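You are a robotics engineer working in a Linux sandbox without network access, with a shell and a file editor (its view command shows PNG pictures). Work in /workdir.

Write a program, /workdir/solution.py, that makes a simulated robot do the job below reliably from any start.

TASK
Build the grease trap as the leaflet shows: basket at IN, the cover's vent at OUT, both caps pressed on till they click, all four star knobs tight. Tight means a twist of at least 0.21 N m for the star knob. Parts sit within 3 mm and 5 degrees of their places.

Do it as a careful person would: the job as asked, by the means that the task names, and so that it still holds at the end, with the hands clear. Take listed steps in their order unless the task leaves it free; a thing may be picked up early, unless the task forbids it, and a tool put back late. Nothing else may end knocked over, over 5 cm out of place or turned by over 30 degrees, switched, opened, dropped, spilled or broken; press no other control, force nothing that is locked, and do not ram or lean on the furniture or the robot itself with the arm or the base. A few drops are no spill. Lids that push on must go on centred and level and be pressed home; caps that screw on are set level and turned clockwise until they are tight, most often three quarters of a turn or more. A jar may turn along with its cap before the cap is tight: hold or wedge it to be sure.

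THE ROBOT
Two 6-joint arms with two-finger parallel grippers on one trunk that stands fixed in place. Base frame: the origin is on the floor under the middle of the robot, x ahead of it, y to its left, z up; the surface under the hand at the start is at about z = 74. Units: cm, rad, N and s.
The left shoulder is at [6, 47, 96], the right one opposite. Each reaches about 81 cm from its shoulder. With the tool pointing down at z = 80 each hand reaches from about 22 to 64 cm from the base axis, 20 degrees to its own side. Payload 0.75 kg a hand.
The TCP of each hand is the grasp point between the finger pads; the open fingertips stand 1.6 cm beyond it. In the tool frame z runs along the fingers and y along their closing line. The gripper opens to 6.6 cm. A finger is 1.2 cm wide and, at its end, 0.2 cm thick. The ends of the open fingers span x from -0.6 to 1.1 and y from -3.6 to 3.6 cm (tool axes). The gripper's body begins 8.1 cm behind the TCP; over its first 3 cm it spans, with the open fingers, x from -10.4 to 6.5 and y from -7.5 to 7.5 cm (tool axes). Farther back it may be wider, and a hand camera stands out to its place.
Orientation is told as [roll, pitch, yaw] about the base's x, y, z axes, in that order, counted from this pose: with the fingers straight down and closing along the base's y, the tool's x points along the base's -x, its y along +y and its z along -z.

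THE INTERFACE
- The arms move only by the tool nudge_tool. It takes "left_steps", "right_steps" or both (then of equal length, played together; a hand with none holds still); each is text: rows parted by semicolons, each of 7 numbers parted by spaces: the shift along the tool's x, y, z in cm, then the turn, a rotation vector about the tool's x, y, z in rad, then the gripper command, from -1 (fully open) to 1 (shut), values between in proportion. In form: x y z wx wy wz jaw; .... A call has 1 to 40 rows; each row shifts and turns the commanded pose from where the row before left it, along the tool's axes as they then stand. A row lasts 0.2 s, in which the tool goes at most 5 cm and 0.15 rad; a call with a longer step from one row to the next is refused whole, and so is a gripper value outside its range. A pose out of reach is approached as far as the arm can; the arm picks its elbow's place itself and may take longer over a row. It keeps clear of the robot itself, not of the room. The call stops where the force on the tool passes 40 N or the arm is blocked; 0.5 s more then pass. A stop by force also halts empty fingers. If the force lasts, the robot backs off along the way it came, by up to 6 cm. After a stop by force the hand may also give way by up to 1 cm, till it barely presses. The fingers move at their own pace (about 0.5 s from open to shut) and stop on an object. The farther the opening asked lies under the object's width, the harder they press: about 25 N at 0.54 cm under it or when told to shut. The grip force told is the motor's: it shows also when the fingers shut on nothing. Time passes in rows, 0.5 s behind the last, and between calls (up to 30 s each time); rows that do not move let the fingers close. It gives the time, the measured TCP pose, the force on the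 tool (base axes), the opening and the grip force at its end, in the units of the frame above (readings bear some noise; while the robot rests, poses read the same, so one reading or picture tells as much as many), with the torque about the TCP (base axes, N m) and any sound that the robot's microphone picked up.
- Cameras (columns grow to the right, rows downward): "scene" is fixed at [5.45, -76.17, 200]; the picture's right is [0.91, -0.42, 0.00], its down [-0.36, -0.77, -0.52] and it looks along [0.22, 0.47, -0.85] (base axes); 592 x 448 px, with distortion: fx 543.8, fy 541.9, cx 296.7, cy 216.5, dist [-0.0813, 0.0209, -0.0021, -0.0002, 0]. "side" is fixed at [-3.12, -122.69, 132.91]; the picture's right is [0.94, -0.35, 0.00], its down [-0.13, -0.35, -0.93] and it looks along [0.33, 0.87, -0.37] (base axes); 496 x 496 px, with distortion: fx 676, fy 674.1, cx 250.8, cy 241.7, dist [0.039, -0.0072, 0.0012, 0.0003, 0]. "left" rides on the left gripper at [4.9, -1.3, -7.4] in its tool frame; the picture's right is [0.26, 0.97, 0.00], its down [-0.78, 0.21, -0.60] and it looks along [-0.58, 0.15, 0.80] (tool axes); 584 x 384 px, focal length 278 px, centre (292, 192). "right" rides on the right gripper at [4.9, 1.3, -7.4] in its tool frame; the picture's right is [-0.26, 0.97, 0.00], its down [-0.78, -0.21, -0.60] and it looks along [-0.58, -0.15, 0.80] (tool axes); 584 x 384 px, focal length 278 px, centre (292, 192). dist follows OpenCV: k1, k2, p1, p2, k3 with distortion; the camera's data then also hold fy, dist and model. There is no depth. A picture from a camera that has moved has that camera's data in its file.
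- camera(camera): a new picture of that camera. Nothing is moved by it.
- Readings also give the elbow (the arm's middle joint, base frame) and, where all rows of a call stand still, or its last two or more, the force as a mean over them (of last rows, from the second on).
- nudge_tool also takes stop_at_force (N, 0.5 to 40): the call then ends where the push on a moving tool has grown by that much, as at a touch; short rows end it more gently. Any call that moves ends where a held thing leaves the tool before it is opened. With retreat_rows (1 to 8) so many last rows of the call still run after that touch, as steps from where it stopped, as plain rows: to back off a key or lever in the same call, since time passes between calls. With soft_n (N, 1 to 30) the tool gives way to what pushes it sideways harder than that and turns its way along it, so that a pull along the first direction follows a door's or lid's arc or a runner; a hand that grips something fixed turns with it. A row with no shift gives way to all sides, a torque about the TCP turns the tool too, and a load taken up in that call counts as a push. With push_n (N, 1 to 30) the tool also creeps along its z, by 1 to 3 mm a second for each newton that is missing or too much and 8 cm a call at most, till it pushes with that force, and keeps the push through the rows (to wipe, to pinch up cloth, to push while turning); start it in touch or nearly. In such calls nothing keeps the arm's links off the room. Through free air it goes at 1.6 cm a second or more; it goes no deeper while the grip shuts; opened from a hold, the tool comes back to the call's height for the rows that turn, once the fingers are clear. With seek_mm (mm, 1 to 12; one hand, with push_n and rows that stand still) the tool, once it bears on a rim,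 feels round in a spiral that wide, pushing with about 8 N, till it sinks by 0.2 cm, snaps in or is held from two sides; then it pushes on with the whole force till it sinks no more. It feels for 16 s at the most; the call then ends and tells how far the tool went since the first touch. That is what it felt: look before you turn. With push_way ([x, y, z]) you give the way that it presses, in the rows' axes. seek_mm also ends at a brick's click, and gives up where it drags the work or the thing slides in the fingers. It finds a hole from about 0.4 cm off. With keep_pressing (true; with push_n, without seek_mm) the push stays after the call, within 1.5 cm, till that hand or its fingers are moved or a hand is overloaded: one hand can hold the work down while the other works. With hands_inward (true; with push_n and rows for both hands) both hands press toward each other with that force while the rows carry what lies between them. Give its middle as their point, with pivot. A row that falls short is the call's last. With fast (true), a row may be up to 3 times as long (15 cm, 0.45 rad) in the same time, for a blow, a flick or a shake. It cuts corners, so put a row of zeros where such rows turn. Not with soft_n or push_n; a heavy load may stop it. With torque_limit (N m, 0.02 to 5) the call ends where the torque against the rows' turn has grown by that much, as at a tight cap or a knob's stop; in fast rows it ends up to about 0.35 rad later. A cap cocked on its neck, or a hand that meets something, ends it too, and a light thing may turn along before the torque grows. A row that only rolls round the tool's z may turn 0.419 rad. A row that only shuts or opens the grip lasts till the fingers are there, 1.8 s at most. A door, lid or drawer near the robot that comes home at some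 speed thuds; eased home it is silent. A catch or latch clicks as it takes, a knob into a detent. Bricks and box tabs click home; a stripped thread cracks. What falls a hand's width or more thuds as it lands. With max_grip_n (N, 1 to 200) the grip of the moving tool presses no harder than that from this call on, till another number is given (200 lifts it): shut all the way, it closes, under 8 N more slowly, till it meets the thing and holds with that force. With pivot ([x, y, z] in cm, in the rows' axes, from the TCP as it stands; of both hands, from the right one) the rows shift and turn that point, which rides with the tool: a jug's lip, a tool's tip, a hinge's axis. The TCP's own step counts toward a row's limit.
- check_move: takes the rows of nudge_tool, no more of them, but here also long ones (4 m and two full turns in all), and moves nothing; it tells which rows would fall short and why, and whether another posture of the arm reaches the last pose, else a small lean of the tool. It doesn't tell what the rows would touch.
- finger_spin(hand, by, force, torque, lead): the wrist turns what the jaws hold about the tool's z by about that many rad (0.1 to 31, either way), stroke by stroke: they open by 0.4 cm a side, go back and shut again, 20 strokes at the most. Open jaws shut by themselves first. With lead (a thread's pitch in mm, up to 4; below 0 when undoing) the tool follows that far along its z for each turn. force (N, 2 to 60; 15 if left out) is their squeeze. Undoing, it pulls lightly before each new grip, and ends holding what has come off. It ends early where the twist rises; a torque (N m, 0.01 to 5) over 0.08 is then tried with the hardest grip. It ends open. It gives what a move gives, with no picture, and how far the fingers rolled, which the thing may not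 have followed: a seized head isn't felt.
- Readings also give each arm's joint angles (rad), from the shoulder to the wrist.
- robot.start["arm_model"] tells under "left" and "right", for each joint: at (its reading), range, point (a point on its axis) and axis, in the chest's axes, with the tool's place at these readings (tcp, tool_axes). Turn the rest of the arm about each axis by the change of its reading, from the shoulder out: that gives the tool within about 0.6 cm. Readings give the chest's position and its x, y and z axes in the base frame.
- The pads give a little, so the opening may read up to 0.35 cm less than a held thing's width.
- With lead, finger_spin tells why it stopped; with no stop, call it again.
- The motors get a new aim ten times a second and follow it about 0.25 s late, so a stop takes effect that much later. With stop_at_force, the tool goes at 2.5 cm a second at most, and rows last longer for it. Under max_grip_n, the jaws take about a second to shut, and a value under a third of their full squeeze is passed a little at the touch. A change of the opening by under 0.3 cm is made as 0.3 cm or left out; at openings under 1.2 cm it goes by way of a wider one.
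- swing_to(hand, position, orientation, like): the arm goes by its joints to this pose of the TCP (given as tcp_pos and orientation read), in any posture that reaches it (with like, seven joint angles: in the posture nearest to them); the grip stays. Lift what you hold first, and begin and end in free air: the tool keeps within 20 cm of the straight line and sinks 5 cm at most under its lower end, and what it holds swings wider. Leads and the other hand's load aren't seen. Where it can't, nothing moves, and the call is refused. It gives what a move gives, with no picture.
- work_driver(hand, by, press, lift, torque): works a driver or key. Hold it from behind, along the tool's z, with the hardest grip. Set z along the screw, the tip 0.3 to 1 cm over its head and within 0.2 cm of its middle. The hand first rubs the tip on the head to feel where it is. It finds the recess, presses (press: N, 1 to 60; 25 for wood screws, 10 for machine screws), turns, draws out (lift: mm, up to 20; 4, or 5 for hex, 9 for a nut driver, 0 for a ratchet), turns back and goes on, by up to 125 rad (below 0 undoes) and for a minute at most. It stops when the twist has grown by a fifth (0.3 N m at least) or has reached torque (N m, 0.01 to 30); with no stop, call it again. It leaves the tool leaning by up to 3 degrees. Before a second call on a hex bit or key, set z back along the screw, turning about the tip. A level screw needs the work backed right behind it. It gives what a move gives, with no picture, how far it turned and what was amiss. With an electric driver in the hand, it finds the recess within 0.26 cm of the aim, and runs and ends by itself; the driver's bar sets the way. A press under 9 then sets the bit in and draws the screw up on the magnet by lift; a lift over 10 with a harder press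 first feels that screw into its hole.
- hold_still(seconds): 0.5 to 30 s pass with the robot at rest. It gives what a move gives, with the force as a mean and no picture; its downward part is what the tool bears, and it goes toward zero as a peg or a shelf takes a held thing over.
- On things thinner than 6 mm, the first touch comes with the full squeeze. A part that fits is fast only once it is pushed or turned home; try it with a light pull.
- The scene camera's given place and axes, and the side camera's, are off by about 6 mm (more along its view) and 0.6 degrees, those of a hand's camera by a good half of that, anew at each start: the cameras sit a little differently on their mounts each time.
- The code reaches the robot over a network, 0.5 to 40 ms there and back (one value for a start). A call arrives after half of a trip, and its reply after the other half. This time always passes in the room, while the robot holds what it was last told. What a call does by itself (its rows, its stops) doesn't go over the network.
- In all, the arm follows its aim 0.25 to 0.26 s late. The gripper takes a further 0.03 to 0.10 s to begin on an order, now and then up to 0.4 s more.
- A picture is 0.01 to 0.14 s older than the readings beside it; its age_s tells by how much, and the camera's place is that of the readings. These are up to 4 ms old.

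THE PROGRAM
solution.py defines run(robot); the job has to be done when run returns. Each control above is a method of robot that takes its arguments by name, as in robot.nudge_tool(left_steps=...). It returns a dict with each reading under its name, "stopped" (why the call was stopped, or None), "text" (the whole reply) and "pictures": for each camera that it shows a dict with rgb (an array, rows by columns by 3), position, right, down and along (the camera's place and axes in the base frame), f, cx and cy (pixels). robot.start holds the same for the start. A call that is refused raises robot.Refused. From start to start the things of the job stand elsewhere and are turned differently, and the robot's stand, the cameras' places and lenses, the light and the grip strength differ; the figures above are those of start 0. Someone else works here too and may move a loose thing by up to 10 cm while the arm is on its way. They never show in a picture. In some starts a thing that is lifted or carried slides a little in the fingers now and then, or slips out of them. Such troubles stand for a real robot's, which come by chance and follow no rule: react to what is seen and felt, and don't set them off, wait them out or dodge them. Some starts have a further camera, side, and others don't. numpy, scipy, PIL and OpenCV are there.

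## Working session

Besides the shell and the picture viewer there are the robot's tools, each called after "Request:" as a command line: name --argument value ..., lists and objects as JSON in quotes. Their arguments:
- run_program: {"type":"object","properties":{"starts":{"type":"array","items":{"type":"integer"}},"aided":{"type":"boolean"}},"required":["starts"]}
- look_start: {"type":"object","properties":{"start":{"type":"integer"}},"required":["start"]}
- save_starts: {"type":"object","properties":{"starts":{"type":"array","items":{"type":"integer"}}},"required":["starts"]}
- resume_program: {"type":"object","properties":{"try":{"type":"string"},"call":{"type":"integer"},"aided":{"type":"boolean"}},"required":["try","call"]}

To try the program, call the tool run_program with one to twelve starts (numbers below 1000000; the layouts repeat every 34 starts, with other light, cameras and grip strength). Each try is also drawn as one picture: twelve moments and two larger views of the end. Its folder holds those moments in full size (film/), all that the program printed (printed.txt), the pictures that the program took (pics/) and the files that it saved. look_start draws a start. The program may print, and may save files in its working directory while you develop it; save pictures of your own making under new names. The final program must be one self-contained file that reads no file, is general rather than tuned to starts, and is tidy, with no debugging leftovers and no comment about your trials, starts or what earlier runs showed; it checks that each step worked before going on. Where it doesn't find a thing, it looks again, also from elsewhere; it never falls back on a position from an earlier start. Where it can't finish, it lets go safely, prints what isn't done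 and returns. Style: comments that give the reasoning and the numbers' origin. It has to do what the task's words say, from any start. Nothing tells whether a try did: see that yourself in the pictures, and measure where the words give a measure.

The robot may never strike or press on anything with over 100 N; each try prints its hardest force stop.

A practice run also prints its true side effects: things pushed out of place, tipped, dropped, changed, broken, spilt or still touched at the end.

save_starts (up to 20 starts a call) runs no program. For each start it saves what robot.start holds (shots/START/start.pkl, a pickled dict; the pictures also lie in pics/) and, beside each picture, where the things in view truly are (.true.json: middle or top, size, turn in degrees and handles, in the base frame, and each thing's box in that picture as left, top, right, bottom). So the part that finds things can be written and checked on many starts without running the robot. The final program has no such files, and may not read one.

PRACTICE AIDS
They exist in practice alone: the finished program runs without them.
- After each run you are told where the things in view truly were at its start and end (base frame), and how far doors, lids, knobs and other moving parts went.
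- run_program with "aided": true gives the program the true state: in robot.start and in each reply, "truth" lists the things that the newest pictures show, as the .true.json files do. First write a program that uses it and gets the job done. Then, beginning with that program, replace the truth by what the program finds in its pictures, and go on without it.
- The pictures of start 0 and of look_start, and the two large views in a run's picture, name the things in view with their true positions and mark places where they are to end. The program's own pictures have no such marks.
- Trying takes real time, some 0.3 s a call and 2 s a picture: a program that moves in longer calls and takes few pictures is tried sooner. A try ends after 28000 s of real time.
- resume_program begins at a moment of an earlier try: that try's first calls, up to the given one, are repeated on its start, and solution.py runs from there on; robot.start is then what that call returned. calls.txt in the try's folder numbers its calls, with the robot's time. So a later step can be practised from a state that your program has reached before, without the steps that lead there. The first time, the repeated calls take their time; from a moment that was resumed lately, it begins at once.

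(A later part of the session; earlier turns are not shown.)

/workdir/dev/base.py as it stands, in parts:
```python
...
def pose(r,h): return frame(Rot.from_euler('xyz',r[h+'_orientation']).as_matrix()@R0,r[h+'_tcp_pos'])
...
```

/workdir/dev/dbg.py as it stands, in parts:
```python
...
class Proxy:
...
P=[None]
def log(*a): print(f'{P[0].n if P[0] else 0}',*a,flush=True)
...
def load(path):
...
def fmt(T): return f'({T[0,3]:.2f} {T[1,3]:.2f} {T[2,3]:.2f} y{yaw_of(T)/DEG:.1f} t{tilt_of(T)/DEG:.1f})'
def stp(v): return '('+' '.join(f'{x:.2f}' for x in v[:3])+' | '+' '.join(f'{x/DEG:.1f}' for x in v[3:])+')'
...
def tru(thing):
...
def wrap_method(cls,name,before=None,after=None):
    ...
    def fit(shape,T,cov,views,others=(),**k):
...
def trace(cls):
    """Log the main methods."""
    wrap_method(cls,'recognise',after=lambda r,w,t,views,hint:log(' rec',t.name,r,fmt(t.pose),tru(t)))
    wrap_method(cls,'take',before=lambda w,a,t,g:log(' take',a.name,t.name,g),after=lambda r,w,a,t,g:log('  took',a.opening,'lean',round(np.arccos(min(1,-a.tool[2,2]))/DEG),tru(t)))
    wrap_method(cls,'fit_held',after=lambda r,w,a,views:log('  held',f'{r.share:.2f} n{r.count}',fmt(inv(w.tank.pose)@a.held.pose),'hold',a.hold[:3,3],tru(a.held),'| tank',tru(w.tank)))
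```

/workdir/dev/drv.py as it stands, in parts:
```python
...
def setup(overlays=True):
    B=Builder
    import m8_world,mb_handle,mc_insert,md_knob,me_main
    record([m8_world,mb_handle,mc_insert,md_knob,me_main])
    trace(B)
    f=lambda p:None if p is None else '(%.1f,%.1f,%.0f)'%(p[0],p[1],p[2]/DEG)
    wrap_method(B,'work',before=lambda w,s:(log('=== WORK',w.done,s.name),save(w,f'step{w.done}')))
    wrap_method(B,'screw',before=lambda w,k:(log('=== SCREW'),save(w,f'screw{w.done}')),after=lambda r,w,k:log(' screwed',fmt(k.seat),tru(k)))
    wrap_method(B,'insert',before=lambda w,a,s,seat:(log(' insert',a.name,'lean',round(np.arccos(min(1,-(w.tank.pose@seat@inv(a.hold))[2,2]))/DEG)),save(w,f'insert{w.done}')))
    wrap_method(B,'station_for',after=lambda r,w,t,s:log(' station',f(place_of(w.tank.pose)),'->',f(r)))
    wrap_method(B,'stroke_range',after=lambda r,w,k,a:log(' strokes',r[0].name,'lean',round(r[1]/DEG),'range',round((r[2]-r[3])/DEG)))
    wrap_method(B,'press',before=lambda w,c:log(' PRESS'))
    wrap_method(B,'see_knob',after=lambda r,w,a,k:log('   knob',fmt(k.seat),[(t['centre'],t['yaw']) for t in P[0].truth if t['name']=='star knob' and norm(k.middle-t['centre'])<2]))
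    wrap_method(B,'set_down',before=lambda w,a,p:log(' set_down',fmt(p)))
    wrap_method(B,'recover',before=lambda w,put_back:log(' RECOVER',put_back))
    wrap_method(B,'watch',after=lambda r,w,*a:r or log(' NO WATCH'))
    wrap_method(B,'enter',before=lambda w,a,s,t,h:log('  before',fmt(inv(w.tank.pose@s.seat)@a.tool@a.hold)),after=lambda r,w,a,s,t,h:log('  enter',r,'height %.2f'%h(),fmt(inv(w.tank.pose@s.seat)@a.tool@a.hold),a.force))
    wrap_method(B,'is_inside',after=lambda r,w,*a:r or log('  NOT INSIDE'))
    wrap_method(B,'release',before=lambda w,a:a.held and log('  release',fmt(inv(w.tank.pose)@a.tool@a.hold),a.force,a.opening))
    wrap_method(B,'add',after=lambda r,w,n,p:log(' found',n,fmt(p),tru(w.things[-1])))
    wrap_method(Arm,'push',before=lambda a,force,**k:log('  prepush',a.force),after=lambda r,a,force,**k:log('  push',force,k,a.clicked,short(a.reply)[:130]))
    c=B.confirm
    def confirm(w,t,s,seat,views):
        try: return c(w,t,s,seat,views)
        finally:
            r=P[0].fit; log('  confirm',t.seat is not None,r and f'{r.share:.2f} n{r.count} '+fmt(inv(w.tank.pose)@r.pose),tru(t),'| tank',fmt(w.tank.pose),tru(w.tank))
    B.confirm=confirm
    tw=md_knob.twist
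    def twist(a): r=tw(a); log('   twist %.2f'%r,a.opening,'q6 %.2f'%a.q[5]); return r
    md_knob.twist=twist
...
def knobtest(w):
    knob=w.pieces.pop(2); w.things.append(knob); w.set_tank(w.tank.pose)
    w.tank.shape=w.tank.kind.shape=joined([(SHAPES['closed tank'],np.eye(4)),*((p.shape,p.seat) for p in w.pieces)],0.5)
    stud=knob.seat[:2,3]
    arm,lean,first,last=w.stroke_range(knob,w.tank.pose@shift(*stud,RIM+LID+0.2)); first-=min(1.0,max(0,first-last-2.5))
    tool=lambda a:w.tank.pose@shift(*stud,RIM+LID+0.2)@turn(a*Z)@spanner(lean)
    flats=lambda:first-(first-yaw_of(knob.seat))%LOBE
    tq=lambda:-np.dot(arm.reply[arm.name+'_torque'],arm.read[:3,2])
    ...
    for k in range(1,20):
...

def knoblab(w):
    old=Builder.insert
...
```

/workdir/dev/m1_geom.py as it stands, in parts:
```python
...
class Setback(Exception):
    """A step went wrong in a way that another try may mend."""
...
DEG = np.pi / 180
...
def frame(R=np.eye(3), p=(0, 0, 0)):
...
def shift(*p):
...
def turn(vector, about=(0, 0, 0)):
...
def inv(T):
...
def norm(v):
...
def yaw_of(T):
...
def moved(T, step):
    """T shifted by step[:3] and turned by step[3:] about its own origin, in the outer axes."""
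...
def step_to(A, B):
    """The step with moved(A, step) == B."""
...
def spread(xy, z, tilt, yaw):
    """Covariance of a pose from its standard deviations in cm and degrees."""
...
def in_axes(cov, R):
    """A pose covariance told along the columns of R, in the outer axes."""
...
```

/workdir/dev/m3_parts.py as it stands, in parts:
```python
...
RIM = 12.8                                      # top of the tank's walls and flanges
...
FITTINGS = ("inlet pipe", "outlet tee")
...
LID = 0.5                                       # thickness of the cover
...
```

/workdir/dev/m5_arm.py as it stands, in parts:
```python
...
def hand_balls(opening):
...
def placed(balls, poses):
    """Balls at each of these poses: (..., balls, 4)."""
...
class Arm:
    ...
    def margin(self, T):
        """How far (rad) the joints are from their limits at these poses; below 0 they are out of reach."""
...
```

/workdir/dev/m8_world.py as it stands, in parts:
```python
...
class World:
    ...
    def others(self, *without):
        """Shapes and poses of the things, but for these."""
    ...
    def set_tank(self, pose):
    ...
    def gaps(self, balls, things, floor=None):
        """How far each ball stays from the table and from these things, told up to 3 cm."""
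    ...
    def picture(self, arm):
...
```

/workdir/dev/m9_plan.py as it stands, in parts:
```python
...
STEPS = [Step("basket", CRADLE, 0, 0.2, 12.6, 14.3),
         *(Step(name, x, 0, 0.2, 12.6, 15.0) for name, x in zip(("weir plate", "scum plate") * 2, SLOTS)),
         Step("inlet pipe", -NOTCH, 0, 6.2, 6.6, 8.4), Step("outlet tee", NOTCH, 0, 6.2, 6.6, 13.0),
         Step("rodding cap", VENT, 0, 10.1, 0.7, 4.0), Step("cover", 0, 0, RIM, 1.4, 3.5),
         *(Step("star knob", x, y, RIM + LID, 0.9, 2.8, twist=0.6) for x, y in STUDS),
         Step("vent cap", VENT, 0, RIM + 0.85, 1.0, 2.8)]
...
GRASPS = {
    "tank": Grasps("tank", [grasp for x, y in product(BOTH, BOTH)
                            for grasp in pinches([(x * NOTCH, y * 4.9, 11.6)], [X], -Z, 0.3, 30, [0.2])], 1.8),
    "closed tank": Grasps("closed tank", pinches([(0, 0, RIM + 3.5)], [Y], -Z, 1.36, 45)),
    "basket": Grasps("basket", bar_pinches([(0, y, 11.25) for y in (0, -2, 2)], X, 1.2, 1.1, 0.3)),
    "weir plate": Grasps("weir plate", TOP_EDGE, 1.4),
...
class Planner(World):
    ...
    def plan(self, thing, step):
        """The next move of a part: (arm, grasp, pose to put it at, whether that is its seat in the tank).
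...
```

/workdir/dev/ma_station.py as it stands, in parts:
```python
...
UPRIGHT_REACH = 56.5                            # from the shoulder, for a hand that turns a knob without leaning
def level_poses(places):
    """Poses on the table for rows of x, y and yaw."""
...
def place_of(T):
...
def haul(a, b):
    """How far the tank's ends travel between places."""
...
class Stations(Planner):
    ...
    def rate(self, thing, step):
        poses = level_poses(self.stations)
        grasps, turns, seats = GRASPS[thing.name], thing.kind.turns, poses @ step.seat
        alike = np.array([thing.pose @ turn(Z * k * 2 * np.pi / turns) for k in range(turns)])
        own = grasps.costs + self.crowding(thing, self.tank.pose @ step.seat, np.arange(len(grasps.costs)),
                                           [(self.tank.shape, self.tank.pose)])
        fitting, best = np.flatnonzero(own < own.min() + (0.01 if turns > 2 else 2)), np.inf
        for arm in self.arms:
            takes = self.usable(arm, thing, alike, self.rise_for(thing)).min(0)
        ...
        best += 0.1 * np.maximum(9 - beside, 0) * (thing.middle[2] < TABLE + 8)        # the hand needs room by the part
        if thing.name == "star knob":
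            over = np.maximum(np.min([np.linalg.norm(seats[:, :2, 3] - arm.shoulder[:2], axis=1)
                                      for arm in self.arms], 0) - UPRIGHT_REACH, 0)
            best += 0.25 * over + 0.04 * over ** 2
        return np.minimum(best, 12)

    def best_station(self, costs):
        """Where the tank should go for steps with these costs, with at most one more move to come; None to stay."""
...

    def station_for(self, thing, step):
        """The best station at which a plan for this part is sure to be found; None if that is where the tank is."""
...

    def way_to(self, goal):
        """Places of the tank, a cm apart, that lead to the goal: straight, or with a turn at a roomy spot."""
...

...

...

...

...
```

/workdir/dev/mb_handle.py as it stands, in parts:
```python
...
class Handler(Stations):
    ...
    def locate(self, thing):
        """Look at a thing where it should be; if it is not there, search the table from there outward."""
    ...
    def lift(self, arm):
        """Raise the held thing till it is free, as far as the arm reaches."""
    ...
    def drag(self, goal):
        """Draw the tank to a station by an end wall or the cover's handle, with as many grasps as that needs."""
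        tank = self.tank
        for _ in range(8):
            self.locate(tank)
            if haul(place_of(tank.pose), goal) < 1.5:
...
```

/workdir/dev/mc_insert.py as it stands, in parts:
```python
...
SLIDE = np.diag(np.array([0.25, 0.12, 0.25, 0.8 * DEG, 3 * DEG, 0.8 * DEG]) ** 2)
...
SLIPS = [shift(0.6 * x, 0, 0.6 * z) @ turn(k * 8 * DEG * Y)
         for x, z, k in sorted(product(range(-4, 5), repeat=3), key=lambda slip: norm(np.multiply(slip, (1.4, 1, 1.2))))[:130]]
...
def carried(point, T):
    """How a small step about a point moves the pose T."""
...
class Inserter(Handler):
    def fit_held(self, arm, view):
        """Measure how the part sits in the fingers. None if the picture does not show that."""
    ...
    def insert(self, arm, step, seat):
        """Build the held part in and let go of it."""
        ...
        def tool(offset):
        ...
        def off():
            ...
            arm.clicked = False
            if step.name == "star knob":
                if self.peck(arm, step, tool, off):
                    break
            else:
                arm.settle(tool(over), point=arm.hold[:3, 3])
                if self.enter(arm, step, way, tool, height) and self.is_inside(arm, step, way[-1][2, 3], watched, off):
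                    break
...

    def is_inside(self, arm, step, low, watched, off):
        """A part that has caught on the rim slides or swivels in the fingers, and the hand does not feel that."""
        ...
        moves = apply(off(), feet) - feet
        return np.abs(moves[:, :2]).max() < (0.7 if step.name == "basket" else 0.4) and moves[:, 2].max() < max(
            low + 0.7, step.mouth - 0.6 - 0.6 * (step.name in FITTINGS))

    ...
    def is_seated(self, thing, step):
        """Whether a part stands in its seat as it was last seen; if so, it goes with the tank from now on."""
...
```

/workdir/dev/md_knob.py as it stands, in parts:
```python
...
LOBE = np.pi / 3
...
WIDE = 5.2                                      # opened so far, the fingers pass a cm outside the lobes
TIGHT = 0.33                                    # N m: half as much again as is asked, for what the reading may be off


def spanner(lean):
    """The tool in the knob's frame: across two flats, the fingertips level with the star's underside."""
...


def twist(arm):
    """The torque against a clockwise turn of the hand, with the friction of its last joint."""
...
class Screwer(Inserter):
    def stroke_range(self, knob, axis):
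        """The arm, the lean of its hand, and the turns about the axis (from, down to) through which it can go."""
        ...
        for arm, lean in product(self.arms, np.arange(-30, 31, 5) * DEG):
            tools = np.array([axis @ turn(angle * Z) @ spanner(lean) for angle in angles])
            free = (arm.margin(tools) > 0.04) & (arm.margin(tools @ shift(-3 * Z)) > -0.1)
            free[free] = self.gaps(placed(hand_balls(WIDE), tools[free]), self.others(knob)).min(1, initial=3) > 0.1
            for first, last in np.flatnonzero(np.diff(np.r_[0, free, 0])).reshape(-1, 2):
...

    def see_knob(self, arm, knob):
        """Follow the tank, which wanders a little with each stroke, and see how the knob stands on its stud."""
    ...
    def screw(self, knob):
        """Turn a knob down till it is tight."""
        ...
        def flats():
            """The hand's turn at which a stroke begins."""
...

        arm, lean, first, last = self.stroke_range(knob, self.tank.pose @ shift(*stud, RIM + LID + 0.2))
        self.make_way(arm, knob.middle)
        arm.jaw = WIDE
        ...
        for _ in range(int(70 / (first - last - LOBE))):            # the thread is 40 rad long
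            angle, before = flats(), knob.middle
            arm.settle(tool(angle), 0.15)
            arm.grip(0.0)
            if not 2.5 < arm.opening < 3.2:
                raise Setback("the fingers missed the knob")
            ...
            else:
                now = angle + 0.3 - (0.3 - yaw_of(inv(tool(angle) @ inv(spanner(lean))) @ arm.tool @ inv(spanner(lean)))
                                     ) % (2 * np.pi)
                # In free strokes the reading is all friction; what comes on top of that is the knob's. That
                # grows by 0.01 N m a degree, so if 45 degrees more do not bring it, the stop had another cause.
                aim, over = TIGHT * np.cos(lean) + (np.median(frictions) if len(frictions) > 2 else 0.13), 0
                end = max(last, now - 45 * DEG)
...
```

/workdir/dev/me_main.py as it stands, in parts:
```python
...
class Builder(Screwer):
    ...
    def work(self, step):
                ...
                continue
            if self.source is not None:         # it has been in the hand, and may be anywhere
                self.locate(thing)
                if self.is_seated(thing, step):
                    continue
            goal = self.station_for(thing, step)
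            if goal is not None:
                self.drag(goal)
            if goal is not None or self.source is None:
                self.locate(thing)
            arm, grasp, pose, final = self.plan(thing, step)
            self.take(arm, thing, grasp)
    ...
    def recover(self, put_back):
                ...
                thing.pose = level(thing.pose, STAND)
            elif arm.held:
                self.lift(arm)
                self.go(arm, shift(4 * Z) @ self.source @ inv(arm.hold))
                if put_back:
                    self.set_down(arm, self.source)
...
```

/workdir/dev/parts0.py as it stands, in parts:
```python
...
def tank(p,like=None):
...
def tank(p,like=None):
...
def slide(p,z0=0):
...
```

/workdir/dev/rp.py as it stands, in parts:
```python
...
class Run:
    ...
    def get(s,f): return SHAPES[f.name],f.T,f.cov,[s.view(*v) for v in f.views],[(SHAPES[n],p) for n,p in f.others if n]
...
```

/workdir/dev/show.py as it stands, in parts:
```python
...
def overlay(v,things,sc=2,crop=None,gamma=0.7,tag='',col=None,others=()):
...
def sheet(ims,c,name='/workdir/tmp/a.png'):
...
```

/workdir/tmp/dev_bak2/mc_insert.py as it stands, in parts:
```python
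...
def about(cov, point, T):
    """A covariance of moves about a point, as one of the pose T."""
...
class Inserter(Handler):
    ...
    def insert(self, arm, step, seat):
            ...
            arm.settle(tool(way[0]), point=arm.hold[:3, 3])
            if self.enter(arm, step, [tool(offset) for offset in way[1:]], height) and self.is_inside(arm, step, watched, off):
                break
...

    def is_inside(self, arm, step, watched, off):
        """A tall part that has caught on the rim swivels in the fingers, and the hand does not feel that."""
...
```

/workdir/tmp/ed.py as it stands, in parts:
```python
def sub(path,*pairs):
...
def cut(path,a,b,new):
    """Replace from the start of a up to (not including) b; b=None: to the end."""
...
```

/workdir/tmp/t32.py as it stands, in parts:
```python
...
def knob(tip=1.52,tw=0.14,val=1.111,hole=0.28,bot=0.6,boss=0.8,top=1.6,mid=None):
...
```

```bash
cd /workdir; export OMP_NUM_THREADS=1; python - <<'E'
import sys; sys.path.insert(0,'tmp')
from ed import *
sub('mc_insert.py','''and moves[:, 2].max() < max(
            low + 0.7, step.mouth - 0.6 - 0.6 * (step.name in FITTINGS))''',''' \\
            and moves[:, 2].max() < step.mouth - (1.1 if step.name in FITTINGS else 0.6)'''.replace(' \\\n            and','\n                and',1) +')',
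 'return np.abs(moves[:, :2]).max() <','return (np.abs(moves[:, :2]).max() <',
 'def is_inside(self, arm, step, low, watched, off)','def is_inside(self, arm, step, watched, off)',
 'self.is_inside(arm, step, way[-1][2, 3], watched, off)','self.is_inside(arm, step, watched, off)')
sub('mc_insert.py','else 0.4) \n','else 0.4)\n')
cut('md_knob.py','def spanner(lean):','def twist(arm):','''SPANNER = frame(DOWN, 2.15 * Z)                 # in the knob's frame: across two flats, down to the star's underside


''')
sub('md_knob.py','what the reading may be off\n\n\nSPANNER','what the reading may be off\nSPANNER')
cut('md_knob.py','    def stroke_range(self','    def see_knob(self','''    def stroke_range(self, knob):
        """The arm, and the turns of its hand (from, down to) through which it can go. The hand has to stand
        upright: then only its last joint moves, whereas the play of the large ones would drag the tank about."""
        angles, best = np.arange(0, 4 * np.pi, 5 * DEG), (-np.inf,)
        axis = self.tank.pose @ shift(*knob.seat[:2, 3], RIM + LID + 0.2)
        tools = np.array([axis @ turn(angle * Z) @ SPANNER for angle in angles])
        for arm in self.arms:
            free = (arm.margin(tools) > 0.04) & (arm.margin(tools @ shift(-3 * Z)) > -0.1)
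            free[free] = self.gaps(placed(hand_balls(WIDE), tools[free]), self.others(knob)).min(1, initial=3) > 0.1
            for first, last in np.flatnonzero(np.diff(np.r_[0, free, 0])).reshape(-1, 2):
                if (last - first) * 5 * DEG > 2 * LOBE:
                    worth = min((last - first) * 5 * DEG, 5.5) + arm.margin(tools[(first + last) // 2])
                    best = max(best, (worth, arm, angles[last - 1], angles[first]), key=lambda way: way[0])
        if len(best) == 1:
            raise Setback("neither hand can turn the knob there")
        return best[1:]

''')
sub('md_knob.py','@ turn(angle * Z) @ spanner(lean)\n\n        def arc','@ turn(angle * Z) @ SPANNER\n\n        def arc',
 '''        arm, lean, first, last = self.stroke_range(knob, self.tank.pose @ shift(*stud, RIM + LID + 0.2))
''','''        arm, first, last = self.stroke_range(knob)
''',
 '''            angle, before = flats(), knob.middle
''','''            angle, before = flats(), knob.middle
            if arm.margin(tool((first + last) / 2)) < -0.05:
                raise Setback("the tank has wandered out of reach")
''',
 '''now = angle + 0.3 - (0.3 - yaw_of(inv(tool(angle) @ inv(spanner(lean))) @ arm.tool @ inv(spanner(lean)))
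                                     ) % (2 * np.pi)''','''now = angle + 0.3 - (0.3 + yaw_of(inv(tool(angle)) @ arm.tool)) % (2 * np.pi)''',
 'TIGHT * np.cos(lean) + (','TIGHT + (')
sub('ma_station.py','''        poses = level_poses(self.stations)
        grasps, turns, seats = GRASPS[thing.name], thing.kind.turns, poses @ step.seat
''','''        poses = level_poses(self.stations)
        grasps, turns, seats = GRASPS[thing.name], thing.kind.turns, poses @ step.seat
        reach = np.min([np.linalg.norm(seats[:, :2, 3] - arm.shoulder[:2], axis=1) for arm in self.arms], 0)
        turning = (thing.name == "star knob") * np.interp(reach - UPRIGHT_REACH, (-2, 0, 0.1), (0, 0.3, 3.0))
        if thing.seat is not None:
            return 4 * turning
''','''        if thing.name == "star knob":
            over = np.maximum(np.min([np.linalg.norm(seats[:, :2, 3] - arm.shoulder[:2], axis=1)
                                      for arm in self.arms], 0) - UPRIGHT_REACH, 0)
            best += 0.25 * over + 0.04 * over ** 2
        return np.minimum(best, 12)''','''        return np.minimum(best + turning, 12)''')
cut('ma_station.py','    def station_for(self','    def way_to(self','''    def station_for(self, thing, step, test):
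        """The best station for a part's step at which the test raises no setback; None if the tank is there."""
        costs, here = self.station_costs[:, STEPS.index(step):].copy(), self.tank.pose
        costs[:, 0] = self.rate(thing, step)
        for _ in range(8):
            goal = self.best_station(costs)
            self.set_tank(here if goal is None else level_poses(goal[None])[0])
            try:
                test()
                return goal
            except Setback as setback:
                costs[haul(place_of(self.tank.pose), self.stations) < 6, 0] += 8
                reason = setback
            finally:
                self.set_tank(here)
        raise reason

''')
sub('mb_handle.py','''        tank = self.tank
        for _ in range(8):
''','''        tank = self.tank
        for _ in range(0 if goal is None else 8):
''')
sub('me_main.py','''                if step.name == "star knob":
                    self.screw(thing)
''','''                if step.name == "star knob":
                    self.drag(self.station_for(thing, step, lambda: self.stroke_range(thing)))
                    self.screw(thing)
''','''            if self.source is not None:         # it has been in the hand, and may be anywhere
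                self.locate(thing)
                if self.is_seated(thing, step):
                    continue
            goal = self.station_for(thing, step)
            if goal is not None:
                self.drag(goal)
            if goal is not None or self.source is None:
                self.locate(thing)
''','''            self.locate(thing)
            if self.is_seated(thing, step):
                continue
            self.drag(self.station_for(thing, step, lambda: self.plan(thing, step)))
''','''            elif arm.held:
                self.lift(arm)
''','''            elif arm.held:
                self.fit_held(arm, self.picture(arm))
                self.lift(arm)
''')
sub('drv.py',"after=lambda r,w,t,s:log(' station'","after=lambda r,w,t,s,_:log(' station'",
 "after=lambda r,w,k,a:log(' strokes',r[0].name,'lean',round(r[1]/DEG),'range',round((r[2]-r[3])/DEG)))","after=lambda r,w,k:log(' strokes',r[0].name,'range',round((r[1]-r[2])/DEG)))",
 "before=lambda w,a,s,t,h:log('  before'","before=lambda w,a,s,wy,t,h:log('  before'","after=lambda r,w,a,s,t,h:log('  enter'","after=lambda r,w,a,s,wy,t,h:log('  enter'",
 "    c=B.confirm\n","""    pk=B.peck
    def peck(w,a,s,tool,off):
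        L=[]
        def o(): T=off(); L.append('(%.2f %.2f %.2f)'%tuple(T[:3,3])); return T
        r=pk(w,a,s,tool,o); log('  peck',r,len(L),*L,'|',fmt(off())); return r
    B.peck=peck
    wrap_method(B,'sight',after=lambda r,w,a,wd:(w.others(),log('  sight',fmt(inv(w.tank.pose)@a.held.pose),tru(a.held),'| tank',tru(w.tank))))
    c=B.confirm
""")
cut('drv.py','def knoblab(w):',None,'')
sub('drv.py',"arm,lean,first,last=w.stroke_range(knob,w.tank.pose@shift(*stud,RIM+LID+0.2))","arm,first,last=w.stroke_range(knob)","spanner(lean)","SPANNER")
cut('dbg.py',"    wrap_method(cls,'fit_held'",None,"""    wrap_method(cls,'fit_held',after=lambda r,w,a,view:log('  held',r and f'{r.share:.2f} n{r.count}','hold',a.hold[:3,3],'%.0f'%(np.arctan2(a.hold[0,2],-a.hold[2,2])/DEG),a.opening))
""")
E
cat > tmp/t34.py <<'E'
import sys; sys.path.insert(0,'dev')
from rp import *
def fh(sh,tool,hold,view,others):
    best=None; slide=in_axes(SLIDE,tool); t0=time.time()
    for k,slip in enumerate(SLIPS):
        T=tool@slip@hold; J=carried(tool[:3,3],T)
        found=fit(sh,T,J@slide@J.T,[view],others,*((24,1) if k else ()))
        if found and (best is None or found.score>best.score+(0.1*abs(best.score) if k else 0)): best=found
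        if best and best.share>0.6: break
    print(k,round(best.share,2),best.count,stp(step_to(hold,inv(tool)@best.pose)),'%.1fs'%(time.time()-t0)); return best
ims=[]
for run,ns in (('029_start16',(584,595)),('029_start0',(302,313))):
    R=Run(run)
    import dbg; dbg.P[0]=SimpleNamespace(n=0); w=dbg.load(sorted(glob.glob(R.d+'/ck_*.pkl'))[0])
    for n in ns:
        f=[f for f in R.fits if f.n==n and f.by=='fit_held'][0]; sh,T,cov,views,others=R.get(f)
        arm=w.left if 'knob' in f.name else w.right; tool=views[0].pose@inv(arm.mount)
        b=fh(sh,tool,inv(tool)@T,views[0],others); ims.append(overlay(views[0],[(sh,b.pose)],1.3,[120,40,460,330],tag=str(n),others=[]))
sheet(ims,4)
E
python tmp/t34.py
```

```text
129 0.19 74 (0.64 -0.12 -1.08 | 0.3 1.0 -0.2) 1.0s
129 0.18 75 (0.63 -0.12 -1.08 | 0.2 0.5 -0.0) 1.0s
116 0.73 203 (3.47 -0.03 -1.33 | 1.0 38.2 -0.4) 1.3s
116 0.72 199 (3.45 -0.04 -1.32 | 1.0 37.8 -0.3) 1.3s
```

View /workdir/tmp/a.png

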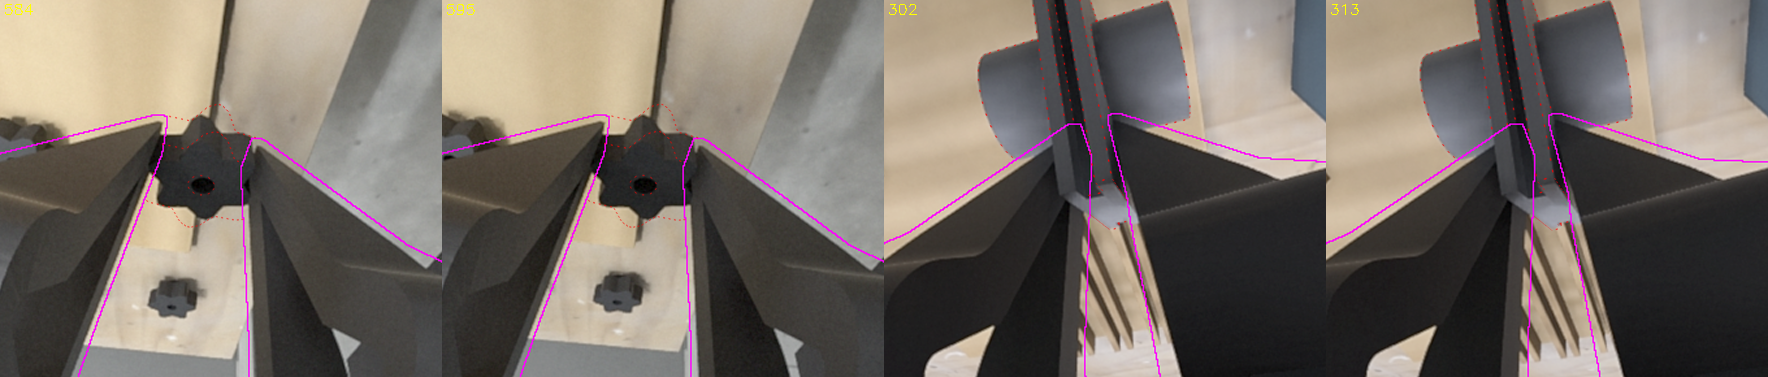

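```bash
cd /workdir; export OMP_NUM_THREADS=1; cat > tmp/t35.py <<'E'
import sys; sys.path.insert(0,'dev')
from rp import *
R=Run('029_start16'); ims=[]
import dbg; dbg.P[0]=SimpleNamespace(n=0); w=dbg.load(R.d+'/ck_571.pkl'); arm=w.left
for n in (572,584):
    f=[f for f in R.fits if f.n==n and f.by=='fit_held'][0]; sh,T,cov,views,others=R.get(f); v=views[0]
    tool=v.pose@inv(arm.mount); rng=np.random.default_rng(0); best=None
    for k in range(1500):
        S=moved(T,rng.standard_normal(6)*[.5,.5,.6,.12,.12,.3]*(k>0))
        r=fit(sh,S,spread(.2,.3,5,5),views,others,24,1)
        if r and (best is None or r.score>best.score): best=r
    print(best.share,best.count,stp(step_to(inv(tool)@T,inv(tool)@best.pose)),(inv(tool)@best.pose).round(2))
    ims.append(overlay(v,[(sh,best.pose)],4,[210,110,340,230],tag=str(n),others=[]))
sheet(ims,2)
E
python tmp/t35.py; for k in 0 1 2 3; do ls runs/029_start16/pics | tail -$((k+1)) | head -1; done; python - <<'E'
import json,glob
for p in sorted(glob.glob('/workdir/runs/029_start16/pics/*.json'))[-3:]: print(p,list(json.load(open(p)).keys()))
E
```

```text
0.706523337082445 97 (0.03 0.15 0.02 | -4.3 0.3 -0.7) [[-0.51 -0.85 -0.14  0.22]
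 [-0.85  0.52 -0.06  0.12]
 [ 0.12  0.09 -0.99  2.03]
 [ 0.    0.    0.    1.  ]]
0.7167448312860354 87 (-0.14 -0.04 0.17 | 11.3 2.6 43.1) [[ 0.23 -0.95 -0.2   0.2 ]
 [-0.97 -0.25  0.07 -0.  ]
 [-0.11  0.18 -0.98  2.05]
 [ 0.    0.    0.    1.  ]]
650_left.png
650_left.json
646_left.png
646_left.json
/workdir/runs/029_start16/pics/645_right.json ['position', 'right', 'down', 'along', 'f', 'cx', 'cy', 'age_s']
/workdir/runs/029_start16/pics/646_left.json ['position', 'right', 'down', 'along', 'f', 'cx', 'cy', 'age_s']
/workdir/runs/029_start16/pics/650_left.json ['position', 'right', 'down', 'along', 'f', 'cx', 'cy', 'age_s']
```

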